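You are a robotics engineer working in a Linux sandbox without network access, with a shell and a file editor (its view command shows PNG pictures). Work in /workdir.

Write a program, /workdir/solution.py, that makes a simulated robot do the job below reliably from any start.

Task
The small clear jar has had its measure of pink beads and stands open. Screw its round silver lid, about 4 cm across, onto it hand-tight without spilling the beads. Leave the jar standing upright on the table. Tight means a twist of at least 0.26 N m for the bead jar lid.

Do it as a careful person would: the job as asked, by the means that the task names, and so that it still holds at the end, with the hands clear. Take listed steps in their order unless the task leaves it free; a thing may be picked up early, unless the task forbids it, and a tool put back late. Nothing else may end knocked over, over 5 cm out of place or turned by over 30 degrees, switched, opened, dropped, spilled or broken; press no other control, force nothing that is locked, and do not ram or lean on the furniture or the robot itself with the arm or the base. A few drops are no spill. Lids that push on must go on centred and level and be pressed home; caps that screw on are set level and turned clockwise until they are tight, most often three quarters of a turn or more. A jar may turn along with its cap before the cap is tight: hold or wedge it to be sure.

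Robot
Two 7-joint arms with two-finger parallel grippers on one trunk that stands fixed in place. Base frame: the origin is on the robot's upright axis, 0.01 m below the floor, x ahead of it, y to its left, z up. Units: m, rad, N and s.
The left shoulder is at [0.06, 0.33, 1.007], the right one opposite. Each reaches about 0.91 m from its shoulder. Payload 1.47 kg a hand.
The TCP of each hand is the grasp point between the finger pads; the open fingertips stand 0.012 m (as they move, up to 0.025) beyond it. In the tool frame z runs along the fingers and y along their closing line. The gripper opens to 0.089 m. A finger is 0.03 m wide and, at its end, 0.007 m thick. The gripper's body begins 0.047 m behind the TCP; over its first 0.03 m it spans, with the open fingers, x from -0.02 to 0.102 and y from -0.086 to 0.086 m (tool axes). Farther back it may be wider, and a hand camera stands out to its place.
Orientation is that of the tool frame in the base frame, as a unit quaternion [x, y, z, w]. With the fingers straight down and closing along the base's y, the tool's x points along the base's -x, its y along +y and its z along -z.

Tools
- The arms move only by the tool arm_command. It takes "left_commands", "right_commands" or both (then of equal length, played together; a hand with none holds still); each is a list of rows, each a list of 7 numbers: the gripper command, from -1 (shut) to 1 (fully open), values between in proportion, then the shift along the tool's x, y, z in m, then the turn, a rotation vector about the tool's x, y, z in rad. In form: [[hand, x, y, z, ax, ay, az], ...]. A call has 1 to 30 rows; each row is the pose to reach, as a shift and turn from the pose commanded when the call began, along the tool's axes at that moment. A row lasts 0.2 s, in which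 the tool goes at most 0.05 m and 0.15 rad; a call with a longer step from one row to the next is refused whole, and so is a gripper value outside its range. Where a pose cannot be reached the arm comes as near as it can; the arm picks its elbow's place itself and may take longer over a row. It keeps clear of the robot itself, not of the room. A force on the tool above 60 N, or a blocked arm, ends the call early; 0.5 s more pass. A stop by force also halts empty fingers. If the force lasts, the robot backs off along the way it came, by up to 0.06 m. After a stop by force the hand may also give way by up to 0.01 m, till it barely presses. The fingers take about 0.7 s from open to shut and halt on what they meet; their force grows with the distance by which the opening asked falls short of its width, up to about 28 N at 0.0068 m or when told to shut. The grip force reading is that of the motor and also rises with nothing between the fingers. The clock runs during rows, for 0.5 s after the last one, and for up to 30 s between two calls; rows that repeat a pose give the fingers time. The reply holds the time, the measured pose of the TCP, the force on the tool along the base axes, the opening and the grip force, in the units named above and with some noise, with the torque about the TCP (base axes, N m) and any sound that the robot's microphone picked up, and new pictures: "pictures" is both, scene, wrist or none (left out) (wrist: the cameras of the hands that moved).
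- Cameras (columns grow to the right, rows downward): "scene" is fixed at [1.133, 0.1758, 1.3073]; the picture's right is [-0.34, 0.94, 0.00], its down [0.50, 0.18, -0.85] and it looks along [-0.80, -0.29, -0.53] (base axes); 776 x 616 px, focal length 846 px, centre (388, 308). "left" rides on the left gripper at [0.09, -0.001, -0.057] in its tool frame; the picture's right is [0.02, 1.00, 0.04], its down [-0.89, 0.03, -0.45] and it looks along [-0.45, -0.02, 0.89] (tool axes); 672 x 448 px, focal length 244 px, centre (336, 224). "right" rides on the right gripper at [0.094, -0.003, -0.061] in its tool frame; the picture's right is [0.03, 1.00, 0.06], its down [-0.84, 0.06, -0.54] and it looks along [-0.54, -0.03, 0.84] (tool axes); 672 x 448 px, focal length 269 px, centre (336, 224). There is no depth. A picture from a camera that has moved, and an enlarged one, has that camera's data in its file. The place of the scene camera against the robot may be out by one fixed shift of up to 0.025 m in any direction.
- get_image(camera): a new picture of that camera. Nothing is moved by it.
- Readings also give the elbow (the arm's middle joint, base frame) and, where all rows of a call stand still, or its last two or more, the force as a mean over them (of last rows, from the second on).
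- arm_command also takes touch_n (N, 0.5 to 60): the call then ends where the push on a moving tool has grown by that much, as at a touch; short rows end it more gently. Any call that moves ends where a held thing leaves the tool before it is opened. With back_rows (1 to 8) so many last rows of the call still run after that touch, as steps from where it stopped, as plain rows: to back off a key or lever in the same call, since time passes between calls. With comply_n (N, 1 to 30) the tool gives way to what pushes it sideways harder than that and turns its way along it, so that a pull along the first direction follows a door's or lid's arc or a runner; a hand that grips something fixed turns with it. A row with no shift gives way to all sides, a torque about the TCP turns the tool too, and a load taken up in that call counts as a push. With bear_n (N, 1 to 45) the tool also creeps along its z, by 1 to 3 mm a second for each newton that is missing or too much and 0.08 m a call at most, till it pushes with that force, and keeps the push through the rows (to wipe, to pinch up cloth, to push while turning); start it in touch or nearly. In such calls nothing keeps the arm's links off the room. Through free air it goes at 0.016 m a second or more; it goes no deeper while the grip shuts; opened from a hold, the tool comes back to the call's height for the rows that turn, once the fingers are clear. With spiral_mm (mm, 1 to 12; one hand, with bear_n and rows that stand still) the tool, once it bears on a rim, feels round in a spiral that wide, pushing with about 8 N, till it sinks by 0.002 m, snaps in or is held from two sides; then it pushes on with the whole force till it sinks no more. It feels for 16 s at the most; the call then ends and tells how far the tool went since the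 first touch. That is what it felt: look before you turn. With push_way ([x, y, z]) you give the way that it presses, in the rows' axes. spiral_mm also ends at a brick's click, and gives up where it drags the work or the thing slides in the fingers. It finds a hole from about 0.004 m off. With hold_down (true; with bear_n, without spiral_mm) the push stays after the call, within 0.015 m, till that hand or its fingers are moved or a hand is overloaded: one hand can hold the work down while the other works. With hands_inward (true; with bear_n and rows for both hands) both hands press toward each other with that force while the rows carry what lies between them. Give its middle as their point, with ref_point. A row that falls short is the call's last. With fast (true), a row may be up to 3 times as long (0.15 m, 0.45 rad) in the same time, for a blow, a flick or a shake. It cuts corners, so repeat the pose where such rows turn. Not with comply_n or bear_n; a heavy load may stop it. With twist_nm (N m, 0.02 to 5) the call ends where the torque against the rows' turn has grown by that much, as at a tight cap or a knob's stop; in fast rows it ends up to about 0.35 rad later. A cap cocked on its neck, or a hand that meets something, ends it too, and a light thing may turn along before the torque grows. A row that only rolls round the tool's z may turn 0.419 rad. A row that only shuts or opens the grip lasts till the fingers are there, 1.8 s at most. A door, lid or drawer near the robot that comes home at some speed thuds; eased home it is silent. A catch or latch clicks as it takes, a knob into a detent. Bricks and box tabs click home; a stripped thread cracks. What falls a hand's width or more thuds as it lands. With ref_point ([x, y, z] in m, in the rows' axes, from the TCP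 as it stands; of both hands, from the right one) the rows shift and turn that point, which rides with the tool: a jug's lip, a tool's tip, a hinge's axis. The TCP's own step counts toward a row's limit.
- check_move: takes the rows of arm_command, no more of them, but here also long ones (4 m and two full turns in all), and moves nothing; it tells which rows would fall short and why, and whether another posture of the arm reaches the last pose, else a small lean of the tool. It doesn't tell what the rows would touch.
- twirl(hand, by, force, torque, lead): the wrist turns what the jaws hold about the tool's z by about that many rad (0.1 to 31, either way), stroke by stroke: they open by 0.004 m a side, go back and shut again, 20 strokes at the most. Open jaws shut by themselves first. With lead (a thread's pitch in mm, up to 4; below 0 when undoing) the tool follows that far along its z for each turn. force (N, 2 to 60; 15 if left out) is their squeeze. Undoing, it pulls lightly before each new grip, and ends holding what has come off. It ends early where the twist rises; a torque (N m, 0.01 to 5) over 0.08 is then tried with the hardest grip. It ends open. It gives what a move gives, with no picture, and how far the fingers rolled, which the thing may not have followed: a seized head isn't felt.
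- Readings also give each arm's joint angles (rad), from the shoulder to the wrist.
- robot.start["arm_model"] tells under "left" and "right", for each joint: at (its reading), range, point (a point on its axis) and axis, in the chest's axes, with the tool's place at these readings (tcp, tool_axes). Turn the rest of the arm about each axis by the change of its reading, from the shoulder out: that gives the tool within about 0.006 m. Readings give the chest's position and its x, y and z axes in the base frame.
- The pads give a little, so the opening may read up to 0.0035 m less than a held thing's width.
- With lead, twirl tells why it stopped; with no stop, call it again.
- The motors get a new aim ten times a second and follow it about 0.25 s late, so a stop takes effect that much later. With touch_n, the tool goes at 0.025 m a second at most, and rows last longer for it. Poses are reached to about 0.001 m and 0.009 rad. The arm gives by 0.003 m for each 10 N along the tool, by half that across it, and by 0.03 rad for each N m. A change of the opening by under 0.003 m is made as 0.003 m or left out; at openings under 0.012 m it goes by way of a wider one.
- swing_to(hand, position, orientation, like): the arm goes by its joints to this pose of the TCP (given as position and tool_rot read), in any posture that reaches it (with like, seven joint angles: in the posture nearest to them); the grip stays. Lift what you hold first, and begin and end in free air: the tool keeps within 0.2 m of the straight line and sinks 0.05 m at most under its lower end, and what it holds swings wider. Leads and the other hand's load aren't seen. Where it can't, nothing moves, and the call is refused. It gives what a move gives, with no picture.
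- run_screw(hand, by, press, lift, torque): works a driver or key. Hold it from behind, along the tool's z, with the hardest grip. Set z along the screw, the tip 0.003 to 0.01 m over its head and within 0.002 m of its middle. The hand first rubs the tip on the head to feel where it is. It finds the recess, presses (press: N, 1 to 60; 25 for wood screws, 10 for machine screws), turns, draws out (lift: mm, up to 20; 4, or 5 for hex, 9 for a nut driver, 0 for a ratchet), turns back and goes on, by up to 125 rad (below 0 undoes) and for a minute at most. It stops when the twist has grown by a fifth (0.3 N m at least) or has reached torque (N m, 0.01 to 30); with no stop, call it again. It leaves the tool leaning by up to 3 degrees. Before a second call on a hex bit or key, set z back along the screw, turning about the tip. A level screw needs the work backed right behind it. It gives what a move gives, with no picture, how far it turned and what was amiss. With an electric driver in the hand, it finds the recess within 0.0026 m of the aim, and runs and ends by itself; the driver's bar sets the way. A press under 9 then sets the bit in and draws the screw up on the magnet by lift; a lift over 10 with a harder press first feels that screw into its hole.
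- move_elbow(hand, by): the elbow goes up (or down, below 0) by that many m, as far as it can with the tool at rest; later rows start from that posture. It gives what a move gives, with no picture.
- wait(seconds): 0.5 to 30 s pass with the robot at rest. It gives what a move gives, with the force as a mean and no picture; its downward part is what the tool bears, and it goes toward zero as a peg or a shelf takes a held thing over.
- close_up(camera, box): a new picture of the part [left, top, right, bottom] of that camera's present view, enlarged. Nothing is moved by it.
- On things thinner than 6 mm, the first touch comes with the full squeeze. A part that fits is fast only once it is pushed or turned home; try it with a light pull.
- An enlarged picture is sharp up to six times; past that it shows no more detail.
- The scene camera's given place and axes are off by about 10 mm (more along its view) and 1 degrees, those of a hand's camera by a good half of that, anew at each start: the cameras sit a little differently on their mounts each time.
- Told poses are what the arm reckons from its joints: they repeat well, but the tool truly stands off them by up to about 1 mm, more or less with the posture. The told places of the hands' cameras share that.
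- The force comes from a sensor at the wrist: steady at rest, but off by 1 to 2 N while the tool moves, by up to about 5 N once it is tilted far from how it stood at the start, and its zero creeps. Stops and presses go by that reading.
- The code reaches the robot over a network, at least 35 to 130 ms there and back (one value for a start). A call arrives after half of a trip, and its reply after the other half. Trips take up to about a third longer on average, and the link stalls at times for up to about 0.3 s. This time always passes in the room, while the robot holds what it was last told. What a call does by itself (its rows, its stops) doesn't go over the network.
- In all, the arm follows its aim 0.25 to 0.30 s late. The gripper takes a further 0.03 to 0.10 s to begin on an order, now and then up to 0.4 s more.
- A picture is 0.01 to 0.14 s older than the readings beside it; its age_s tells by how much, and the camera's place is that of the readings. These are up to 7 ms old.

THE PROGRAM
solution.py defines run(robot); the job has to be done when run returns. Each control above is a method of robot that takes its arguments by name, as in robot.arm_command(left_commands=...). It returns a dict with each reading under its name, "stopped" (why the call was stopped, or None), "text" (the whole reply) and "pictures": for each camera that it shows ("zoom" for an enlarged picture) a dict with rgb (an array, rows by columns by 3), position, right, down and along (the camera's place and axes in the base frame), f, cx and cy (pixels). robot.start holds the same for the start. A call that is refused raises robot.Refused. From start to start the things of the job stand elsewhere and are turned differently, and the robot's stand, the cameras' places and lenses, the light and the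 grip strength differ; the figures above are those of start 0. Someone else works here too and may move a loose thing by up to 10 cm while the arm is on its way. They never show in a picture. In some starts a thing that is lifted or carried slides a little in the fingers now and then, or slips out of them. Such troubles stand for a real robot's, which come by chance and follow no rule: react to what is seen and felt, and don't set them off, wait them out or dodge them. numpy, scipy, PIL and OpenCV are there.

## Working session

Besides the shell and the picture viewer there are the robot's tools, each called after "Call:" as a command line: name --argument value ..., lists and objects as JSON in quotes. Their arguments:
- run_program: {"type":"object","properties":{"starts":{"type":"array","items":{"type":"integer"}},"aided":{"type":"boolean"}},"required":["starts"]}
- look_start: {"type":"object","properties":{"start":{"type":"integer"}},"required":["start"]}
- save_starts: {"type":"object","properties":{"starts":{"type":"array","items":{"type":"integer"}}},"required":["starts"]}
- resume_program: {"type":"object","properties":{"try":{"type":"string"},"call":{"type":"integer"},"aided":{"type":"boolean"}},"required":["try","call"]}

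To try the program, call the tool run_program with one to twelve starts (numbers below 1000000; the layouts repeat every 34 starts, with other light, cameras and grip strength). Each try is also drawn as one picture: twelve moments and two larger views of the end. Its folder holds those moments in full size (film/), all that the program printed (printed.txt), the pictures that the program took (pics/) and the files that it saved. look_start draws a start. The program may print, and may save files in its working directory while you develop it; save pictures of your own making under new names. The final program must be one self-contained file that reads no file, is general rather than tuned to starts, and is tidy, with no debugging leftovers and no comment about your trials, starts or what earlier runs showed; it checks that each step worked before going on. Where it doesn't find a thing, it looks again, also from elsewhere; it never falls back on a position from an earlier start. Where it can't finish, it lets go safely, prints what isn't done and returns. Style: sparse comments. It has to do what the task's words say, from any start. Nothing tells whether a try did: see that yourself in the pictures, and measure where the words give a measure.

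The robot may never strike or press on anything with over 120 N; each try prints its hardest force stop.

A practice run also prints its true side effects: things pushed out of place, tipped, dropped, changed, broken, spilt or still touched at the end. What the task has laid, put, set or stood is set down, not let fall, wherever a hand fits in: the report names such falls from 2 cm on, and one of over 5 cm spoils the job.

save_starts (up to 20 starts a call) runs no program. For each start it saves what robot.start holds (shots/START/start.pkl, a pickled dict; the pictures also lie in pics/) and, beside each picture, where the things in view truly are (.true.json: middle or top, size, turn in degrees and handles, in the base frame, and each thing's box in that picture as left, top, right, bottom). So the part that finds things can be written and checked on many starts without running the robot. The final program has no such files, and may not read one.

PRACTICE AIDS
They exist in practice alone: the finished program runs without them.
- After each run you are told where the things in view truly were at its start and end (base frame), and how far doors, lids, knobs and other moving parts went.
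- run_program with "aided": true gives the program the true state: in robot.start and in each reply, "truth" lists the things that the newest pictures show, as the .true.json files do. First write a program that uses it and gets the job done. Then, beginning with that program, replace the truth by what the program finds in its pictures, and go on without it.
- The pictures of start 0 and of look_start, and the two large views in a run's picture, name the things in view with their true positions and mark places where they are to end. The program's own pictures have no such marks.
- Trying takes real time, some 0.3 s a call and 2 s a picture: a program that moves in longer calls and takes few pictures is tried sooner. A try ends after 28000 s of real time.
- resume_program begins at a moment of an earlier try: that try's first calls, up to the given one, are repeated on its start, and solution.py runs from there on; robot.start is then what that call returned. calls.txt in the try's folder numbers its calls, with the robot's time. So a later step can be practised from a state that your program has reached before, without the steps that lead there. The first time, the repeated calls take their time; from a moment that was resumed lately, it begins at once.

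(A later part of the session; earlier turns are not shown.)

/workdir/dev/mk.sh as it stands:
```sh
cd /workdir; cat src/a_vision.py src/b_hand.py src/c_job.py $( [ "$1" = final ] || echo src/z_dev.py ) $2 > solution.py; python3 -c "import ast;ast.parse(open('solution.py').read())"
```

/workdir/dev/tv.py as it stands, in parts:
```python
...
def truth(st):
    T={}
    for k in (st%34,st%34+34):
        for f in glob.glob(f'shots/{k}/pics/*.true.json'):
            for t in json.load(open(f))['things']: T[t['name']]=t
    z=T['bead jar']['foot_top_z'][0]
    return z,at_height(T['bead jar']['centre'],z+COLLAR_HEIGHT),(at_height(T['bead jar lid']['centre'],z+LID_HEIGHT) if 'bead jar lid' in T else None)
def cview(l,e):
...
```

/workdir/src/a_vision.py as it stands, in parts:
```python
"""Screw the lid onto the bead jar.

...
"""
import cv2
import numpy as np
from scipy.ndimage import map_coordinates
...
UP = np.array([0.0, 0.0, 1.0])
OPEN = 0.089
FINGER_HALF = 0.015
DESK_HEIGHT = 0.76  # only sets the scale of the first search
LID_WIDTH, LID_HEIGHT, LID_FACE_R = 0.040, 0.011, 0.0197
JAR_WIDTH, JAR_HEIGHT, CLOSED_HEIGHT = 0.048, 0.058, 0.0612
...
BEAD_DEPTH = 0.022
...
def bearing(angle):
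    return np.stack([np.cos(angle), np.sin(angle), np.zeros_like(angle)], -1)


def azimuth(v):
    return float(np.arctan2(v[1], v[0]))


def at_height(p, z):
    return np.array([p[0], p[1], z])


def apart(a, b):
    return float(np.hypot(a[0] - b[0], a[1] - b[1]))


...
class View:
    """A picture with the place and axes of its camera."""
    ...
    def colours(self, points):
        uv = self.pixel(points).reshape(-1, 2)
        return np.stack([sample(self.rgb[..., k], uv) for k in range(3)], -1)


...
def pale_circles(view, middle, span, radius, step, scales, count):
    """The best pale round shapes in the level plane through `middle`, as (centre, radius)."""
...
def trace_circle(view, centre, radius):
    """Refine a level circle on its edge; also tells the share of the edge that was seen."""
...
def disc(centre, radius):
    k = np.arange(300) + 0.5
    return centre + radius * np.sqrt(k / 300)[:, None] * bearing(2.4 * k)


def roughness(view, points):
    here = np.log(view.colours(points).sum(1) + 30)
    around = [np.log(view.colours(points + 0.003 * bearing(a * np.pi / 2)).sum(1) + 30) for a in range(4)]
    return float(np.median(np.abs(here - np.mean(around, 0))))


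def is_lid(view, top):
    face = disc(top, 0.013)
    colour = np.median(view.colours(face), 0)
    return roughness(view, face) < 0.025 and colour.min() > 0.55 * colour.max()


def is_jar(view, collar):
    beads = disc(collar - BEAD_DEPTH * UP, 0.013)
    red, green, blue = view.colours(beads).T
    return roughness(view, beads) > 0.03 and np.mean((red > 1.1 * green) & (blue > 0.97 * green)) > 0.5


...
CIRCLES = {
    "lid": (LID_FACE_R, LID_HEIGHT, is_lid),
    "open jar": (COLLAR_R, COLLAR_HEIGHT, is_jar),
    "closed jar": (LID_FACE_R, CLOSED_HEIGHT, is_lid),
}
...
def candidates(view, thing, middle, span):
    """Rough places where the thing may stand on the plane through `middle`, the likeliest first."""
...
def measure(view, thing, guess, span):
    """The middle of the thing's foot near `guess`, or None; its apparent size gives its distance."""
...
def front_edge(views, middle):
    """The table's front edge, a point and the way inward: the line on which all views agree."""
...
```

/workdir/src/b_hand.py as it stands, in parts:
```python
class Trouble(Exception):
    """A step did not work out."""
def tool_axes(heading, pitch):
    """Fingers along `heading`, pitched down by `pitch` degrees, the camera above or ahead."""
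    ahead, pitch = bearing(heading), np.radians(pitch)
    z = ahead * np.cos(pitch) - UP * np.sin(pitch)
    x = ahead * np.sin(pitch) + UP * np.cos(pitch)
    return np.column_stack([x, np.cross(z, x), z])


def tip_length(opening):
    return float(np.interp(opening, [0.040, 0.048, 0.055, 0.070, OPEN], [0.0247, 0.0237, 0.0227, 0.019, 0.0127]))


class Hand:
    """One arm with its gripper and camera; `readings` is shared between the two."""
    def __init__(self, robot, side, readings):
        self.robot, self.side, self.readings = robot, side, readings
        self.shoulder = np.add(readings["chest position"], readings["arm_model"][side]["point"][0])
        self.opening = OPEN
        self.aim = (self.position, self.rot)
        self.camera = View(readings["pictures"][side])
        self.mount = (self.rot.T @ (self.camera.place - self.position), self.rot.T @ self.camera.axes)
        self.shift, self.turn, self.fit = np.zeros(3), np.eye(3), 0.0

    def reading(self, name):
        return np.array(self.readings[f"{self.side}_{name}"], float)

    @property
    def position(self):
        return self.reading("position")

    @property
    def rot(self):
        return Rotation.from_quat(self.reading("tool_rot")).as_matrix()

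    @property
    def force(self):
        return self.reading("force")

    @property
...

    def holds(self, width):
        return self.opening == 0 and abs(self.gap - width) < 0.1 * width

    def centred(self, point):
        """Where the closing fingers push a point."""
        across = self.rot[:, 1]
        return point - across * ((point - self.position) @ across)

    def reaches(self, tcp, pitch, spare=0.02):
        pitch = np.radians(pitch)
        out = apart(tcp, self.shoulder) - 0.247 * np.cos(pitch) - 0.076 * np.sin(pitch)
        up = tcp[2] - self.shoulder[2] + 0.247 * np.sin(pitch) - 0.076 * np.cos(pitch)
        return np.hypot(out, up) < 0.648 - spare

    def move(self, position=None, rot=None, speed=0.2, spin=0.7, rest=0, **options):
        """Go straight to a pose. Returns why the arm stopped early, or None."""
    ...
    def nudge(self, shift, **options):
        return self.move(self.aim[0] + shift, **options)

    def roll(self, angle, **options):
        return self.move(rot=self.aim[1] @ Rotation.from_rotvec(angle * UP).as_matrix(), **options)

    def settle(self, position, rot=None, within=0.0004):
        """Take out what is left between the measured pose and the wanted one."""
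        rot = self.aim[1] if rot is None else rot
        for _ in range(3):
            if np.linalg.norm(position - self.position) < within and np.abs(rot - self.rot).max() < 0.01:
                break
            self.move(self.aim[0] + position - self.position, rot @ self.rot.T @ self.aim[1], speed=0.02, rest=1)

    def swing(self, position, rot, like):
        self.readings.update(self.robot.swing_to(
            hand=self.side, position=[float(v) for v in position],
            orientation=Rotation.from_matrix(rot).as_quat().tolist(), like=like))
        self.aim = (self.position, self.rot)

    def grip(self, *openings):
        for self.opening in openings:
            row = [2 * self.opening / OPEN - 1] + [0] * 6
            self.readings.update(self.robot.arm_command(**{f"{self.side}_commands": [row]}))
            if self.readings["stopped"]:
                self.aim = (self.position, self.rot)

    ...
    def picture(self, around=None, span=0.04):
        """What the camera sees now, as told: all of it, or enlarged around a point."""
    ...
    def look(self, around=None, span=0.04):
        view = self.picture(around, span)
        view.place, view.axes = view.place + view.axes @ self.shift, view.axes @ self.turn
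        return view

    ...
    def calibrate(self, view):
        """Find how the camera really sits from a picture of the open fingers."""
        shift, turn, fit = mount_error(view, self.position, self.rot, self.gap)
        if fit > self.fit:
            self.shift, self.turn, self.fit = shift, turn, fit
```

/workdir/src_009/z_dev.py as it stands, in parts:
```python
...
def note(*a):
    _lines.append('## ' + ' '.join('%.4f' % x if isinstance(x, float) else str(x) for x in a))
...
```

View /workdir/dev/s.png

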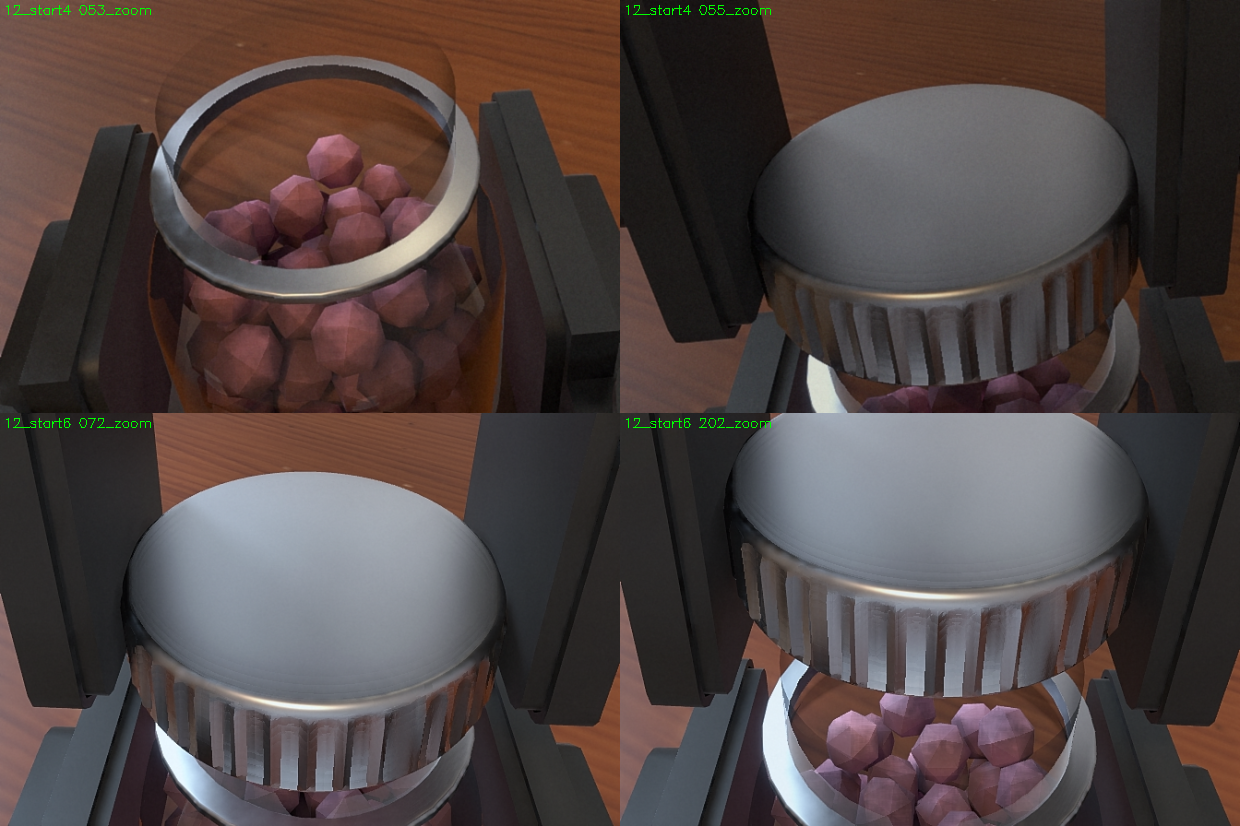

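```bash
cd /workdir; cat > dev/tm.py <<'EOF'
"""replay logged measures: errors against truth, and the margins of the tests"""
import pickle,glob,sys
exec(open('src/a_vision.py').read())
np.set_printoptions(precision=1,suppress=True,linewidth=200)
rows={}
for f in sorted(sum([glob.glob(f'runs/{a}*/log.pkl') for a in sys.argv[1:]],[])):
    for e in pickle.load(open(f,'rb')):
        for m in e.get('m',[]):
            tr={t['name']:t for t in e['truth']}
            name='bead jar lid' if m['thing']=='lid' else 'bead jar'
            if name not in tr: continue
            t=np.array(tr[name]['centre'])-UP*(0.0055 if m['thing']=='lid' else 0.029)
            if np.linalg.norm(t-m['guess'])>m['span']+0.005: continue
            pic=dict(e['pic']); pic['rgb']=cv2.imdecode(pic['rgb'],1); v=View(pic); v.place,v.axes=m['place'],m['axes']
            radius,height,likely=CIRCLES[m['thing']]
            cs=pale_circles(v,m['guess']+height*UP,m['span'],radius,0.0005,np.arange(0.84,1.17,0.02),2)
            c,r,sh=trace_circle(v,*cs[0]); c=v.place+(c-v.place)*radius/r
            if m['thing']=='open jar':
                b=disc(c-BEAD_DEPTH*UP,0.013); R,G,B=v.colours(b).T; x=(roughness(v,b),np.mean((R>1.1*G)&(B>.97*G)))
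            else:
                b=disc(c,0.013); col=np.median(v.colours(b),0); x=(roughness(v,b),col.min()/col.max())
            err=1000*(c-height*UP-t)
            ok=measure(v,m['thing'],m['guess'],m['span']) is not None
            if not ok: print('FAIL',f,e['n'],m['thing'],e['hand'],err,'share %.2f rough %.3f col %.2f'%(sh,*x))
            rows.setdefault((m['thing'],e['hand'],e['where'].replace('>measure>look>picture','')),[]).append([*err,100*sh,1000*x[0],100*x[1]])
for k,r in sorted(rows.items()):
    r=np.array(r); print(k,len(r),'mean',r.mean(0)[:3],'sd',r.std(0)[:3],'min',r.min(0)[3:],'max',r.max(0)[3:])
EOF
python3 dev/tm.py 011 012
```

```text
FAIL runs/012_start4/log.pkl 44 open jar right [2.4 0.4 0.4] share 1.00 rough 0.245 col 0.46
('closed jar', 'right', 'let_go') 4 mean [ 0.9  0.7 -0.3] sd [0.5 0.3 0.2] min [85.8  3.  86.8] max [90.   6.  98.9]
('closed jar', 'right', 'put_back') 3 mean [ 1.1 -0.3  2.4] sd [0.6 0.8 0.6] min [86.7  3.4 82. ] max [94.2  4.6 94.6]
('closed jar', 'right', 'put_back>take_jar') 4 mean [ 1.1  0.3 -0.5] sd [0.4 0.1 0.6] min [63.3 11.8 85. ] max [95.  15.3 93.9]
('closed jar', 'right', 'put_back>take_jar>refind') 4 mean [1.1 0.1 1. ] sd [0.2 0.2 0.5] min [93.3  5.  85.1] max [100.   10.   93.2]
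('lid', 'left', 'pick_lid') 15 mean [ 1.5 -0.5  0.1] sd [0.5 0.5 0.3] min [76.7  6.5 78.6] max [100.   19.5  94.6]
('lid', 'left', 'pick_lid>lid_in_hand') 10 mean [ 0.1  0.3 -1.2] sd [1.2 0.6 0.5] min [60.   8.5 81.5] max [75.8 18.7 93.6]
('lid', 'left', 'pick_lid>refind') 15 mean [ 0.7 -0.1 -0.3] sd [0.7 0.6 0.6] min [89.2  5.  80.2] max [100.   12.4  94.5]
('lid', 'left', 'seat_lid>lid_in_hand') 4 mean [-2.4 -1.  -3.2] sd [0.3 0.6 0.5] min [74.2  4.5 83.4] max [80.8  8.1 92.8]
('lid', 'left', 'survey>search') 10 mean [-0.8  1.7  3. ] sd [1.5 1.4 1.8] min [99.2  2.7 77.7] max [100.   10.5  95.1]
('lid', 'right', 'measure>look>picture') 10 mean [ 1.9  1.1 -1.2] sd [0.5 1.2 0.5] min [74.2  5.4 88.9] max [81.7 11.5 98. ]
('lid', 'right', 'seat_lid') 4 mean [ 1.7  1.4 -1.2] sd [0.6 0.5 0.3] min [75.   6.6 86.3] max [80.8 10.4 98.3]
('open jar', 'left', 'measure>look>picture') 6 mean [-0.   0.8  0.8] sd [0.9 0.5 1. ] min [ 80.8 203.7  76.3] max [100.  261.1  81. ]
('open jar', 'left', 'seat_lid') 4 mean [0.1 0.4 0.6] sd [0.7 0.7 0.4] min [ 92.5 191.2  74.7] max [100.  242.9  90.7]
('open jar', 'left', 'survey>search') 1 mean [1.  1.4 1.4] sd [0. 0. 0.] min [ 94.2 280.7 100. ] max [ 94.2 280.7 100. ]
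('open jar', 'right', 'fetch_jar>take_jar') 10 mean [ 0.6  0.2 -0.1] sd [0.9 0.6 0.7] min [ 60.8 168.2 100. ] max [100.  282.7 100. ]
('open jar', 'right', 'fetch_jar>take_jar>refind') 10 mean [ 0.7  0.  -0. ] sd [0.9 0.6 0.7] min [ 84.2 151.6  98.7] max [ 99.2 302.  100. ]
('open jar', 'right', 'hold_jar') 30 mean [1.6 0.9 1. ] sd [0.5 1.  0.7] min [ 89.2 189.9  58. ] max [100.  297.   91.3]
('open jar', 'right', 'measure>look>picture') 10 mean [1.9 1.2 1. ] sd [0.6 1.2 0.6] min [ 99.2 204.   46. ] max [100.  251.3  80. ]
('open jar', 'right', 'seat_lid') 4 mean [1.7 1.1 1. ] sd [0.4 0.4 0.4] min [ 98.3 211.2  65.3] max [100.  256.9  76.7]
('open jar', 'right', 'survey>search') 9 mean [ 0.1 -0.3  1. ] sd [1.9 1.  2.7] min [ 98.3 172.4  71.7] max [100.  297.4  93.7]
```

```bash
cd /workdir; sed -n 100,108p runs/011_start0/calls.txt | cut -c1-200; cat > solution.py <<'EOF'
def run(robot):
    for i in range(24):
        r = robot.arm_command(left_commands=[[-1,0,0,0,0,0,0.02]])
        extra = [l for l in r['text'].split('\n') if not l.startswith(('left', 'right', 'time', 'chest'))]
        print(i, r['left_wrist_torque'][2], extra, end='; ')
    print('back')
    for i in range(40):
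        r = robot.arm_command(left_commands=[[-1,0,0,0,0,0,-0.025]])
        print(r['left_wrist_torque'][2], end=' ')
    robot.arm_command(left_commands=[[0.3,0,0,0,0,0,0]])
    robot.arm_command(left_commands=[[0.3,0,0,-0.03,0,0,0]]+[[0.3,0,-0.04*i,-0.03-0.02*i,0,0,0] for i in range(1,7)])
    robot.arm_command(right_commands=[[1,0,0,0,0,0,0]])
    robot.arm_command(right_commands=[[1,0.03*i,0,0,0,0,0] for i in range(1,7)])
    robot.swing_to(hand='right',position=[0.3,-0.4,1.05],orientation=[1,0,0,0])
EOF
```

```text
100 153.6 s wait
101 154.4 s arm_command
102 155.5 s wait
103 156.4 s arm_command
104 157.5 s wait
105 158.6 s arm_command
106 160.2 s arm_command
107 162.6 s arm_command
108 162.7 s close_up
```

Call:
resume_program --try "011_start0" --call 104

```text
start 0: the program ran to its end; ended at 227 s after 69 calls; force stops 0; side effects: none; picture: runs/013_start0/film.png
truly, at the start (base frame, m): bead jar middle [0.744, -0.118, 0.799], turned 7.0 degrees; bead jar lid middle [0.704, 0.039, 0.775], turned -92.0 degrees
truly, at the end (base frame, m): bead jar middle [0.597, -0.079, 0.799], turned -5.0 degrees; bead jar lid middle [0.597, -0.079, 0.826], turned 83.0 degrees
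truly, parts that move: blank kraft card cover turns from 0 (shut) to 110 (open) degrees: 23.2 at the start, 23.2 to 23.2 on the way, 23.2 at the end; striped card cover turns from 0 (shut) to 110 (open) degrees: 20.8 at the start, 20.8 to 20.8 on the way, 20.8 at the end; kraft greeting card cover turns from 0 (shut) to 110 (open) degrees: 50 at the start, 50 to 50 on the way, 50 at the end
0 0.78 []; 1 1.06 []; 2 1.01 []; 3 0.95 []; 4 0.98 []; 5 1.03 []; 6 1.11 []; 7 1.19 []; 8 1.26 []; 9 1.35 []; 10 1.42 []; 11 1.25 []; 12 1.33 []; 13 1.35 []; 14 1.32 []; 15 1.29 []; 16 1.27 []; 17 1.26 []; 18 1.27 []; 19 1.26 []; 20 1.23 []; 21 1.23 []; 22 1.17 []; 23 1.14 []; back
0.84 0.49 0.13 -0.21 -0.31 -0.31 -0.3 -0.29 -0.29 -0.27 -0.26 -0.24 -0.22 -0.21 -0.19 -0.17 -0.15 -0.13 -0.11 -0.1 -0.07 -0.06 -0.04 -0.04 -0.04 -0.05 -0.05 -0.04 -0.03 -0.03 -0.04 -0.05 -0.04 -0.05 -0.04 -0.05 -0.04 -0.05 -0.04 -0.05
```

```bash
cd /workdir; python3 - <<'EOF'
p='src/a_vision.py'; s=open(p).read()
s=s.replace('roughness(view, face) < 0.025','roughness(view, face) < 0.035')
s=s.replace('roughness(view, beads) > 0.03 and np.mean((red > 1.1 * green) & (blue > 0.97 * green)) > 0.5','roughness(view, beads) > 0.03 and np.mean((red > 1.1 * green) & (blue > 0.95 * green)) > 0.25')
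s=s.replace('import cv2\n','from contextlib import suppress\n\nimport cv2\n')
open(p,'w').write(s)
p='src/b_hand.py'; s=open(p).read()
a=s.index('    def settle('); b=s.index('    def swing(')
s=s[:a]+'''    def settle(self, within):
        """Take out what is left between the measured pose and the wanted one."""
        position, rot = self.aim
        for _ in range(4):
            if np.linalg.norm(position - self.position) < within:
                break
            self.nudge(0.7 * (position - self.position), speed=0.02)
        self.aim = (position, rot)

'''+s[b:]
open(p,'w').write(s)
EOF
cat > src/c_job.py <<'EOF'


INSET = 0.054  # the jar's axis from the table's edge: the level hand's body hangs off the table
HOLD_BACK, HOLD_HEIGHT = 0.011, 0.028
ELBOW_ROOM = 0.15
CLEAR, FREE_AIR = 0.11, 0.2
LID_OPENING = 0.056
SEATED, DOWN = 0.0538, 0.0505  # the lid's foot over the jar's, at most, as the holding hand sees them
STROKE = np.radians(90)
LEAD, TRAVEL = 0.0005, 0.003  # of the thread: m per rad, and in all
TIGHT_ENOUGH, HAND_TIGHT = 0.33, 0.52
ATTEMPTS = 8

ELBOW_UP = [0.0, 0.3, 0.2, 2.0, 0.0, 0.5, 0.2]
ELBOW_OUT = [-0.75, 1.3, 1.2, 2.4, -0.3, -1.2, -1.1]
LOOKOUTS = (
    {"right": (0.52, -0.22, 1.04, 0, 50), "left": (0.60, 0.14, 1.04, 0, 65)},
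    {"right": (0.56, -0.38, 1.06, 10, 55), "left": (0.50, 0.00, 1.06, -10, 45)},
    {"right": (0.68, -0.12, 1.05, 5, 55), "left": (0.58, 0.26, 1.05, 0, 50)},
)


def clearance(a, b, obstacle):
    way = (b - a)[:2]
    part = np.clip((obstacle - a)[:2] @ way / (way @ way + 1e-12), 0, 1)
    return apart(a[:2] + part * way, obstacle)


class Job:
    def __init__(self, robot):
        readings = dict(robot.start)
        self.left, self.right = Hand(robot, "left", readings), Hand(robot, "right", readings)
        for hand in (self.left, self.right):
            hand.calibrate(View(robot.start["pictures"][hand.side]))
        self.setbacks = (Trouble, robot.Refused)
        self.table = DESK_HEIGHT
        self.jar = self.home = self.lid = self.neck = None
        self.edge = self.inward = self.heading = None
        self.capped = self.tight = False
        self.turned = 0.0

    @property
    def jar_kind(self):
        return "closed jar" if self.capped else "open jar"

    def above(self, point, height):
        return at_height(point, self.table + height)

    def overhead(self, hand, point):
        out = at_height(point - hand.shoulder, 0)
        return self.above(hand.shoulder + out * min(1, 0.6 / np.linalg.norm(out)), FREE_AIR)

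    def by_edge(self, y):
        along = np.cross(UP, self.inward)
        start = self.edge + INSET * self.inward
        return self.above(start + along * (y - start[1]) / along[1], 0)

    def work_spot(self):
        """The place by the edge, as far right as the left hand can work from straight above."""
        for y in np.arange(-0.12, 0.15, 0.005):
            if self.left.reaches(self.above(self.by_edge(y), 0.1), 90, spare=0.035):
                return self.by_edge(y)
        raise Trouble("the table's edge is out of reach")

    def waiting_spot(self):
        return self.by_edge(min(self.work_spot()[1], self.lid[1] - ELBOW_ROOM))

    def lid_spot(self):
        return self.by_edge(self.work_spot()[1] + 0.075) + 0.04 * self.inward

    def search(self, hands, thing, views=None):
        for hand in hands:
            view = views[hand] if views else hand.look()
            for guess in candidates(view, thing, np.array([0.55, -0.1, self.table]), 0.46)[:4]:
                place = hand.measure(thing, guess, 0.035)
                if place is not None and abs(place[2] - self.table) < 0.03:
                    return place
        return None

    def refind(self, hand, thing, guess):
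        place = hand.measure(thing, guess, 0.015)
        if place is None:
            place = self.search([hand], thing)
        if place is None:
            raise Trouble(f"lost sight of the {thing}")
        return place

    def survey(self):
        hands = (self.right, self.left)
        for lookout in LOOKOUTS:
            for hand in hands:
                *position, heading, pitch = lookout[hand.side]
                hand.swing(position, tool_axes(np.radians(heading), pitch), ELBOW_UP)
                if hand.fit < 0.85:
                    hand.calibrate(hand.picture())
            views = {hand: hand.look() for hand in hands}
            jar = self.search(hands, self.jar_kind, views)
            lid = jar if self.capped else self.search(hands[::-1], "lid", views)
            if jar is not None and lid is not None:
                self.jar, self.lid, self.table = jar, lid, (jar[2] + lid[2]) / 2
                self.edge, self.inward = front_edge(views.values(), np.array([0.66, -0.05, self.table]))
                self.heading = azimuth(self.inward) / 3 + np.radians(27)
                return
        raise Trouble("the jar or its lid is nowhere to be seen")

    def route(self, start, goal):
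        """Waypoints that take the jar past the lid and keep it over the table."""
        room = min(0.075, apart(start, self.lid) - 0.002)
        ring = [p for p in self.lid + 0.11 * bearing(np.arange(16) * np.pi / 8)
                if (p - self.edge) @ self.inward > INSET - 0.01]
        ways = [[]] + [[a] for a in ring] + [[a, b] for a in ring for b in ring]
        legs = [list(zip([start] + way, way + [goal])) for way in ways]
        legs = [way for way in legs if all(clearance(a, b, self.lid) >= room for a, b in way)]
        if not legs:
            raise Trouble("the lid is in the jar's way")
        return [b for _, b in min(legs, key=lambda way: sum(apart(a, b) + 0.01 for a, b in way))]

    def slant(self, place):
        """Heading and pitch with which the right hand best takes a jar standing there."""
        pitch = 45 if self.right.reaches(self.above(place, 0.07), 45) else 30
        return azimuth(place - self.right.shoulder) + 0.1, pitch

    def take_jar(self, slant=None):
        hand = self.right
        for _ in range(5):
            heading, pitch = slant or self.slant(self.jar)
            hand.move(self.above(self.jar, CLEAR), tool_axes(heading, pitch))
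            guess, self.jar = self.jar, self.refind(hand, self.jar_kind, self.jar)
            if apart(guess, self.jar) > 0.02:
                continue
            self.table = self.jar[2]
            if not hand.move(self.above(self.jar - 0.003 * bearing(heading), 0.041), touch_n=4):
                place = hand.measure(self.jar_kind, self.jar, 0.01)
                if place is not None and apart(place, self.jar) < 0.005:
                    hand.grip(JAR_WIDTH + 0.012, 0)
                    if hand.holds(JAR_WIDTH):
                        self.jar, self.table = hand.centred(place), place[2]
                        return pitch
                    hand.grip(OPEN)
            hand.move(self.above(hand.aim[0], CLEAR))
        raise Trouble("could not take hold of the jar")

    def carry_jar(self, waypoints, rot=None):
        """Carry the jar just clear of the table and set it down again."""
        hand = self.right
        rot = hand.aim[1] if rot is None else rot
        offset = rot @ hand.aim[1].T @ (hand.aim[0] - self.jar)
        hand.nudge(0.003 * UP, speed=0.02)
        for point in waypoints:
            if hand.move(at_height(point + offset, hand.aim[0][2]), rot, speed=0.07) or not hand.holds(JAR_WIDTH):
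                raise Trouble("the jar slipped from the fingers")
        hand.nudge(-0.0035 * UP, speed=0.01, touch_n=3)
        self.jar = self.above(waypoints[-1], 0)

    def fetch_jar(self):
        self.left.swing([0.52, 0.42, 1.05], tool_axes(np.radians(-50), 30), ELBOW_UP)
        pitch = self.take_jar()
        self.home = self.jar if self.home is None else self.home
        lid = self.search((self.left, self.right), "lid")
        self.lid = self.lid if lid is None else lid
        self.carry_jar(self.route(self.jar, self.waiting_spot()), tool_axes(self.heading, pitch))
        self.release_jar()

    def hold_jar(self):
        """Take the jar with the hand level, its camera clear of the space above the neck."""
        hand = self.right
        ahead, rot = bearing(self.heading), tool_axes(self.heading, 0)
        hand.swing(self.above(self.jar - 0.02 * ahead, FREE_AIR), rot, ELBOW_OUT)
        hand.move(self.above(self.jar - 0.055 * ahead, 0.08), rot)
        for back in (0.055, HOLD_BACK, HOLD_BACK):
            place = hand.measure(self.jar_kind, self.jar, 0.012)
            if place is None:
                raise Trouble("the jar is no longer where it was set down")
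            self.jar = place
            goal = place - back * ahead + HOLD_HEIGHT * UP
            if np.linalg.norm(goal - hand.position) > 0.002 and hand.move(goal, touch_n=4):
                raise Trouble("the holding hand met something")
        hand.grip(JAR_WIDTH + 0.012, 0)
        if not hand.holds(JAR_WIDTH):
            raise Trouble("could not hold the jar")
        self.jar = hand.centred(self.jar)

    def shift_jar(self, goal):
        """Move the held jar along the edge; a new grip lets it stand square again."""
        hand = self.right
        if apart(self.jar, goal) > 0.01:
            self.carry_jar([goal])
            hand.grip(JAR_WIDTH + 0.006, 0)
        place = hand.measure(self.jar_kind, self.jar, 0.008)
        if place is None or not hand.holds(JAR_WIDTH):
            raise Trouble("the jar slid in the fingers")
        self.jar = place

    def pinch_lid(self, heading, pitch):
        """Feel for the table beside the lid and close on it; tells whether it is held."""
        hand, rot = self.left, tool_axes(heading, pitch)
        corner = rot @ [-FINGER_HALF, 0, tip_length(LID_OPENING)]
        offset = 0 if pitch == 90 else corner + 0.008 * np.sin(np.radians(2 * pitch - 90)) * bearing(heading)
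        hand.move(at_height(self.lid - offset, self.lid[2] + LID_HEIGHT + 0.004 - corner[2]), rot, speed=0.08)
        place = hand.measure("lid", self.lid, 0.01)
        if place is None or apart(place, self.lid) > 0.005:
            return False
        touched = hand.move(at_height(place - offset, place[2] - 0.008 - corner[2]), speed=0.012, touch_n=3)
        if not touched or hand.position[2] + corner[2] > place[2] + 0.005:
            return False
        self.table = hand.position[2] + corner[2]
        hand.move(at_height(place - offset, hand.position[2] + 0.0036), rot, speed=0.02, rest=1)
        hand.grip(0)
        self.lid = hand.centred(self.above(place, 0))
        return hand.holds(LID_WIDTH)

    def pick_lid(self):
        """Take the lid from straight above, after drawing it nearer if it lies too far for that."""
        hand = self.left
        hand.swing(self.overhead(hand, self.lid), tool_axes(azimuth(self.lid - hand.shoulder), 70), ELBOW_UP)
        hand.grip(LID_OPENING)
        for _ in range(6):
            if self.lid[1] - self.jar[1] < 0.04:
                raise Trouble("the lid lies beside the holding hand")
            if self.lid[1] - self.jar[1] < ELBOW_ROOM - 0.02:
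                self.shift_jar(self.waiting_spot())
            heading = azimuth(self.lid - hand.shoulder)
            pitch = next((p for p in (90, 75, 60, 45) if hand.reaches(self.above(self.lid, 0.07), p)), 30)
            hand.move(self.above(self.lid, 0.075), tool_axes(heading, pitch))
            guess, self.lid = self.lid, self.refind(hand, "lid", self.lid)
            if apart(guess, self.lid) > 0.02:
                continue
            if self.pinch_lid(heading, pitch):
                if pitch == 90:
                    return
                shift = (0.66 - apart(self.lid, hand.shoulder)) * bearing(heading - 0.5)
                hand.nudge(0.002 * UP, speed=0.02)
                hand.nudge(shift, speed=0.08)
                hand.nudge(-0.002 * UP, speed=0.02)
                self.lid = self.lid + shift
            hand.grip(LID_OPENING)
            hand.move(self.above(hand.aim[0], 0.075))
        raise Trouble("could not pick up the lid")

    def lid_on_jar(self, height):
        """Whether the holding hand sees the lid centred on the jar, no higher than that."""
        lid = self.right.measure("lid", self.jar + height * UP, 0.008)
        note("lid on jar", None if lid is None else lid - self.jar)
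        return lid is not None and apart(lid, self.jar) < 0.006 and lid[2] - self.jar[2] < height

    def seat_lid(self):
        hand, rot = self.left, tool_axes(self.heading, 90)
        hang = rot @ hand.rot.T @ (self.lid - hand.position)
        on_rim = self.table + JAR_HEIGHT - hang[2]
        hand.nudge(0.005 * UP, speed=0.03)
        hand.move(at_height(self.lid_spot(), hand.aim[0][2]), rot, speed=0.1)
        self.shift_jar(self.work_spot())
        for place, options in ((hand.aim[0], {}), (self.jar - hang, {"touch_n": 4})):
            if not hand.holds(LID_WIDTH) or hand.move(at_height(place, on_rim + 0.006), speed=0.1, **options):
                raise Trouble("the lid slipped on its way")
        lid = self.right.measure("lid", hand.position + hang, 0.006)
        note("lid in hand", None if lid is None else lid - hand.position - hang)
        if lid is None or apart(lid, hand.position + hang) > 0.005 or abs((lid - hand.position - hang)[2]) > 0.003:
            raise Trouble("the lid slid in the fingers")
        middle = at_height(hand.position + self.jar - lid, on_rim)
        for ahead in (0, 0.0007, -0.0007, 0.0014, -0.0014, 0):
            hand.move(middle + ahead * rot[:, 0] + 0.0015 * UP, rot, speed=0.02)
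            hand.settle(0.0005)
            hand.nudge(-0.008 * UP, speed=0.005, touch_n=2.5)
            note("touch", rot.T @ (hand.position - middle))
            if on_rim - hand.position[2] > 0.003:
                break
        else:
            hand.move(rest=4, bear_n=5, spiral_mm=3)
            note("spiral", rot.T @ (hand.position - middle))
        if not self.lid_on_jar(SEATED):
            raise Trouble("the lid did not go onto the neck")
        self.neck = at_height(middle + hang, self.table + JAR_HEIGHT + tip_length(LID_WIDTH) - 0.003) - self.jar
        self.capped, self.turned = True, 0.0

    def stroke(self):
        """Grip the lid anew and turn it on by a stroke; tells whether it came tight."""
        hand = self.left
        start, end = (tool_axes(self.heading + side * STROKE / 2, 90) for side in (1, -1))
        hand.grip(LID_WIDTH + 0.012)
        hand.move(self.jar + self.neck - min(LEAD * self.turned, TRAVEL) * UP, start, spin=1.2)
        hand.settle(0.001)
        zero = hand.twist
        hand.grip(0)
        if not hand.holds(LID_WIDTH):
            raise Trouble("lost hold of the lid")
        hand.nudge(-0.0008 * UP, speed=0.01)
        note("gripped", hand.force, hand.twist - zero)
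        if not hand.move(hand.aim[0] - LEAD * STROKE * UP, end, spin=0.3, twist_nm=0.11):
            self.turned += STROKE
            note("stroke", hand.force, hand.twist - zero)
            return False
        left_over = (hand.rot.T @ end)[1, 0]
        self.turned += STROKE - np.arcsin(left_over)
        note("stopped after", np.degrees(self.turned))
        step, firm = 0.015, 0.0
        for _ in range(int((min(left_over, 0.8) + 0.15) / step)):
            hand.roll(step)
            self.turned += step
            firm = firm + step if hand.twist - zero > TIGHT_ENOUGH else 0.0
            note("twist", hand.twist - zero)
            if firm > 0.4 or hand.twist - zero > HAND_TIGHT:
                return True
        return False

    def screw(self):
        if not any(self.stroke() for _ in range(12)):
            raise Trouble("the lid turns without coming tight")
        note("turned", np.degrees(self.turned))
        self.release_lid()
        if not self.lid_on_jar(DOWN):
            raise Trouble("the lid is tight but not down")
        self.tight = True

    def rise(self, hand):
        if hand.position[2] < self.table + CLEAR:
            hand.move(self.above(hand.aim[0], CLEAR), speed=0.1)
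        if hand.position[2] < self.table + FREE_AIR - 0.01:
            hand.move(self.overhead(hand, hand.aim[0]))

    def release_lid(self):
        hand = self.left
        over_jar = not self.capped and self.right.holds(JAR_WIDTH) and apart(hand.position, self.jar) < 0.07
        if over_jar:
            hand.move(self.above(hand.aim[0], CLEAR), speed=0.05)
            if not hand.loaded:  # a lid that slipped out here may hang on the rim
                hand.grip(0.07)
                hand.move(self.above(self.jar, CLEAR))
                hand.move(self.above(self.jar, JAR_HEIGHT + tip_length(0) + 0.0015), touch_n=3)
                hand.grip(0)
                hand.move(self.above(self.jar, CLEAR), speed=0.05)
            hand.move(self.above(self.lid_spot(), CLEAR), speed=0.1)
        if hand.loaded:
            if not self.capped:
                hand.move(self.above(hand.aim[0], 0.015), touch_n=3)
            hand.grip(LID_OPENING)
        self.rise(hand)
        hand.grip(OPEN)

    def release_jar(self):
        hand = self.right
        if hand.loaded:
            hand.grip(JAR_WIDTH + 0.008, OPEN)
        self.rise(hand)
        hand.grip(OPEN)

    def let_go(self):
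        for hand, release in ((self.left, self.release_lid), (self.right, self.release_jar)):
            with suppress(*self.setbacks):
                release()
                hand.swing([0.42, 1.2 * hand.shoulder[1], 1.02], tool_axes(0.0, 100), ELBOW_UP)

    def put_back(self):
        heading, pitch = self.slant(self.home)
        start = self.slant(self.jar)[0]
        self.right.swing(self.overhead(self.right, self.jar), tool_axes(start, 25), ELBOW_UP)
        self.take_jar((start, pitch))
        self.carry_jar([self.home], tool_axes(heading, pitch))
        self.release_jar()
        if apart(self.refind(self.right, "closed jar", self.home), self.home) > 0.03:
            raise Trouble("the jar is not back in its place")

    def work(self):
        self.survey()
        if not self.capped:
            self.fetch_jar()
        if not self.tight:
            self.hold_jar()
            if not self.capped:
                self.pick_lid()
                self.seat_lid()
            self.screw()
        self.let_go()
        self.put_back()


def run(robot):
    job = Job(robot)
    for _ in range(ATTEMPTS):
        try:
            job.work()
            return
        except job.setbacks as setback:
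            print(f"Setback: {setback}")
        finally:
            job.let_go()
    print("Not done:", "the jar is not back in its place" if job.tight else "the lid is not screwed on tight")
EOF
python3 - <<'EOF'
p='/workdir/src/b_hand.py'; s=open(p).read()
s=s.replace('''    def holds(''','''    @property
    def loaded(self):
        return self.opening == 0 and self.gap > 0.008

    def holds(''')
open(p,'w').write(s)
EOF
sh dev/mk.sh
```

```text
(no output)
```

Call:
run_program --starts '[6,13,14,15,16,17,22,24]' --aided true

```text
start 6: the program ran to its end; ended at 181 s after 124 calls; force stops 0; side effects: none; picture: runs/014_start6/film.png
truly, at the start (base frame, m): bead jar middle [0.71, -0.124, 0.797], turned -78.0 degrees; bead jar lid middle [0.7, -0.009, 0.773], turned -91.0 degrees
truly, at the end (base frame, m): bead jar middle [0.71, -0.123, 0.797], turned -85.0 degrees; bead jar lid middle [0.71, -0.123, 0.824], turned 40.0 degrees
truly, parts that move: blank kraft card cover turns from 0 (shut) to 110 (open) degrees: 23.4 at the start, 23.4 to 23.4 on the way, 23.4 at the end; striped card cover turns from 0 (shut) to 110 (open) degrees: 20.8 at the start, 20.8 to 20.8 on the way, 20.8 at the end; kraft greeting card cover turns from 0 (shut) to 110 (open) degrees: 50 at the start, 50 to 50 on the way, 50 at the end

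start 13: the program ran to its end; ended at 287 s after 203 calls; force stops 0; side effects: none; picture: runs/014_start13/film.png
truly, at the start (base frame, m): bead jar middle [0.726, 0.031, 0.789], turned 161.0 degrees; bead jar lid middle [0.644, 0.085, 0.765], turned -89.0 degrees
truly, at the end (base frame, m): bead jar middle [0.726, 0.032, 0.789], turned 162.0 degrees
truly, parts that move: striped card cover turns from 0 (shut) to 110 (open) degrees: 20.8 at the start, 20.8 to 20.8 on the way, 20.8 at the end; blank kraft card cover turns from 0 (shut) to 110 (open) degrees: 23.2 at the start, 23.2 to 23.2 on the way, 23.2 at the end; kraft greeting card cover turns from 0 (shut) to 110 (open) degrees: 50 at the start, 50 to 50 on the way, 50 at the end
Setback: the lid is tight but not down
Setback: the lid is tight but not down

start 14: the program ran to its end; ended at 266 s after 175 calls; force stops 0; side effects: none; picture: runs/014_start14/film.png
truly, at the start (base frame, m): bead jar middle [0.595, -0.14, 0.792], turned 8.0 degrees; bead jar lid middle [0.682, 0.081, 0.768], turned -84.0 degrees
truly, at the end (base frame, m): bead jar middle [0.595, -0.139, 0.792], turned 10.0 degrees; bead jar lid middle [0.595, -0.139, 0.819], turned 111.0 degrees; blank kraft card cover middle [0.748, 0.569, 0.782], turned to 23.4 degrees (shut 0.0, open 110.0)
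truly, parts that move: striped card cover turns from 0 (shut) to 110 (open) degrees: 20.8 at the start, 20.8 to 20.8 on the way, 20.8 at the end; blank kraft card cover turns from 0 (shut) to 110 (open) degrees: 23.4 at the start, 23.4 to 23.4 on the way, 23.4 at the end; kraft greeting card cover turns from 0 (shut) to 110 (open) degrees: 50 at the start, 50 to 50 on the way, 50 at the end
Setback: the lid slid in the fingers

start 15: the program ran to its end; ended at 187 s after 137 calls; force stops 0; side effects: none; picture: runs/014_start15/film.png
truly, at the start (base frame, m): bead jar middle [0.757, -0.204, 0.781], turned -112.0 degrees; bead jar lid middle [0.719, 0.084, 0.758], turned -89.0 degrees
truly, at the end (base frame, m): bead jar middle [0.756, -0.206, 0.781], turned -121.0 degrees; bead jar lid middle [0.756, -0.206, 0.808], turned 27.0 degrees
truly, parts that move: pink envelope flap turns from 180 (shut) to 10 (open) degrees: 172 at the start, 172 to 172 on the way, 172 at the end; striped card cover turns from 0 (shut) to 110 (open) degrees: 20.8 at the start, 20.8 to 20.8 on the way, 20.8 at the end; kraft greeting card cover turns from 0 (shut) to 110 (open) degrees: 50 at the start, 50 to 50 on the way, 50 at the end

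start 16: the program ran to its end; ended at 169 s after 130 calls; force stops 0; side effects: none; picture: runs/014_start16/film.png
truly, at the start (base frame, m): bead jar middle [0.748, -0.091, 0.799], turned 132.0 degrees; bead jar lid middle [0.715, 0.094, 0.775], turned -86.0 degrees
truly, at the end (base frame, m): bead jar middle [0.748, -0.093, 0.799], turned 126.0 degrees
truly, parts that move: blank kraft card cover turns from 0 (shut) to 110 (open) degrees: 23.2 at the start, 23.2 to 23.2 on the way, 23.2 at the end; striped card cover turns from 0 (shut) to 110 (open) degrees: 20.8 at the start, 20.8 to 20.8 on the way, 20.8 at the end; pink envelope flap turns from 180 (shut) to 10 (open) degrees: 172 at the start, 172 to 172 on the way, 172 at the end; kraft greeting card cover turns from 0 (shut) to 110 (open) degrees: 50 at the start, 50 to 50 on the way, 50 at the end

start 17: the program ran to its end; ended at 273 s after 183 calls; force stops 0; side effects: none; picture: runs/014_start17/film.png
truly, at the start (base frame, m): bead jar middle [0.712, -0.215, 0.798], turned 171.0 degrees; bead jar lid middle [0.642, -0.031, 0.774], turned -96.0 degrees
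truly, at the end (base frame, m): bead jar middle [0.71, -0.215, 0.798], turned 174.0 degrees; bead jar lid middle [0.71, -0.215, 0.825], turned 96.0 degrees
truly, parts that move: striped card cover turns from 0 (shut) to 110 (open) degrees: 20.8 at the start, 20.8 to 20.8 on the way, 20.8 at the end; blank kraft card cover turns from 0 (shut) to 110 (open) degrees: 23.2 at the start, 23.2 to 23.2 on the way, 23.2 at the end; kraft greeting card cover turns from 0 (shut) to 110 (open) degrees: 50 at the start, 50 to 50 on the way, 50 at the end
Setback: the lid slid in the fingers

start 22: the program ran to its end; ended at 182 s after 127 calls; force stops 0; side effects: none; picture: runs/014_start22/film.png
truly, at the start (base frame, m): bead jar middle [0.715, -0.159, 0.784], turned 98.0 degrees; bead jar lid middle [0.663, 0.048, 0.761], turned -86.0 degrees
truly, at the end (base frame, m): bead jar middle [0.715, -0.159, 0.784], turned 97.0 degrees; bead jar lid middle [0.715, -0.159, 0.811], turned 47.0 degrees
truly, parts that move: striped card cover turns from 0 (shut) to 110 (open) degrees: 20.8 at the start, 20.8 to 20.8 on the way, 20.8 at the end; blank kraft card cover turns from 0 (shut) to 110 (open) degrees: 23.2 at the start, 23.2 to 23.2 on the way, 23.2 at the end

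start 24: the program ran to its end; ended at 178 s after 119 calls; force stops 0; side effects: none; picture: runs/014_start24/film.png
truly, at the start (base frame, m): bead jar middle [0.718, -0.277, 0.794], turned 143.0 degrees; bead jar lid middle [0.671, 0.017, 0.77], turned -94.0 degrees
truly, at the end (base frame, m): bead jar middle [0.718, -0.278, 0.794], turned 142.0 degrees; bead jar lid middle [0.718, -0.278, 0.821], turned 30.0 degrees
truly, parts that move: striped card cover turns from 0 (shut) to 110 (open) degrees: 20.8 at the start, 20.8 to 20.8 on the way, 20.8 at the end; blank kraft card cover turns from 0 (shut) to 110 (open) degrees: 23.2 at the start, 23.2 to 23.2 on the way, 23.2 at the end; kraft greeting card cover turns from 0 (shut) to 110 (open) degrees: 50 at the start, 50 to 50 on the way, 50 at the end
```

```bash
cd /workdir; cat > dev/notes.py <<'EOF'
import sys,glob,re
for a in sys.argv[1:]:
  for f in sorted(glob.glob(f'runs/{a}*/trace.txt')):
    out=[];last=None
    for l in open(f):
        if 'REFUSED' in l or re.search('sound|thud|crack|click|left the',l): out.append('\n  !!'+re.sub(r'q\[.*?\]','',l.strip())[:260]+'\n'); continue
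        if not l.startswith('##'): continue
        l=l[3:].strip(); k=re.match(r'[a-zA-Z ]*',l)[0].strip(); v=[float(x) for x in re.findall(r'-?\d+\.\d*',l)]
        if k=='twist': s='%d'%round(v[0]*100)
        elif k in('gripped','stroke'): s='(%.0f,%.0f,%.0f)'%tuple(v[:3]); k=k[0]
        elif k in('turned','stopped after'): s='%.0f'%v[0]
        else: s='('+','.join('%.1f'%(1000*x) for x in v)+')'
        out.append(s if k==last else '| '+k+' '+s); last=k
    print(f.split('/')[1],' '.join(out),'\n')
EOF
python3 dev/notes.py 014
```

```text
014_start13 | lid in hand (1.8,1.7,-1.3) | touch (0.2,0.4,0.3) (1.4,0.3,3.2) | lid on jar (0.6,0.1,53.2) | g (-1,0,1) | s (0,-1,3) | g (-0,0,1) | s (-0,-0,1) | g (-1,-0,1) | stopped after 252 | twist 6 13 15 15 17 17 19 19 19 21 21 22 22 24 24 25 25 25 25 25 25 26 39 58 | turned 273 | lid on jar (-0.5,-0.4,50.7) | g (1,-1,3) | stopped after 273 | twist 29 45 62 | turned 276 | lid on jar (-0.5,0.3,50.5) | g (-0,-0,2) | stopped after 276 | twist 26 51 65 | turned 278 | lid on jar (-0.1,0.6,50.3) 

014_start14 | lid in hand (0.2,0.5,-4.2) (0.0,0.9,2.9) | touch (0.5,0.3,4.5) | lid on jar (0.2,0.0,51.4) | g (-0,0,0) | s (0,-2,0) | g (-1,1,2) | s (0,-2,3) | g (-1,0,2) | stopped after 268 | twist 28 52 70 | turned 271 | lid on jar (-1.0,-0.3,49.7) 

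014_start15 | lid in hand (0.6,0.9,-0.5) | touch (0.7,-0.1,4.5) | lid on jar (0.2,0.1,51.6) | g (-2,2,2) | s (-1,-0,3) | g (-2,-0,0) | s (-1,0,0) | g (-2,1,2) | stopped after 249 | twist 3 14 15 15 16 17 19 20 20 20 23 24 24 26 26 28 28 29 30 30 31 31 31 32 31 31 32 51 50 47 48 53 | turned 276 | lid on jar (-1.3,-0.7,49.3) 

014_start16 | lid in hand (0.9,0.2,-0.2) | touch (0.2,0.7,0.2) (1.2,-0.1,4.8) | lid on jar (0.3,0.3,51.5) | g (-0,0,1) | s (0,-1,2) | g (0,0,2) | s (1,-1,3) | g (-0,-0,2) | stopped after 249 | twist 3 14 14 15 16 17 19 21 21 22 23 24 24 25 26 27 29 30 30 31 30 30 31 30 31 31 46 67 | turned 273 | lid on jar (-1.1,-0.4,49.3) 

014_start17 | lid in hand None () | lid in hand (0.2,0.3,0.1) | touch (0.1,0.0,4.5) | lid on jar (0.2,0.1,51.5) | g (-1,2,2) | s (-1,0,3) | g (-0,0,0) | s (0,-0,0) | g (-1,1,2) | s (-0,-1,3) | g (-1,0,2) | stopped after 271 | twist 9 26 54 | turned 273 | lid on jar (-0.9,-0.6,49.3) 

014_start22 | lid in hand (0.3,1.4,-2.0) | touch (-0.2,0.0,-0.1) (0.9,-0.3,4.4) | lid on jar (0.5,0.4,51.3) | g (-1,1,2) | s (0,0,4) | g (-1,0,2) | s (-1,0,3) | g (-1,1,2) | stopped after 254 | twist 6 14 14 16 15 17 15 18 18 19 21 21 22 22 22 22 21 22 22 22 36 49 71 | turned 273 | lid on jar (-1.3,-0.6,49.1) 

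014_start24 | lid in hand (1.0,0.4,-0.9) | touch (-0.3,0.1,-0.1) (1.0,0.4,0.8) (-0.4,0.4,-0.1) (1.7,-0.2,4.3) | lid on jar (0.7,0.3,51.6) | g (0,1,2) | s (-1,2,3) | g (-0,0,2) | s (1,0,2) | g (-0,0,2) | stopped after 270 | twist 17 39 59 | turned 272 | lid on jar (-0.9,-0.6,49.6) 

014_start6 | lid in hand (0.0,-0.5,0.4) | touch (-0.0,0.3,4.5) | lid on jar (0.4,0.1,51.5) | g (-1,0,1) | s (0,-1,0) | g (-1,2,2) | s (2,-3,3) | g (-0,1,2) | stopped after 268 | twist 13 27 35 52 56 | turned 272 | lid on jar (-1.3,-0.3,49.3) 
```

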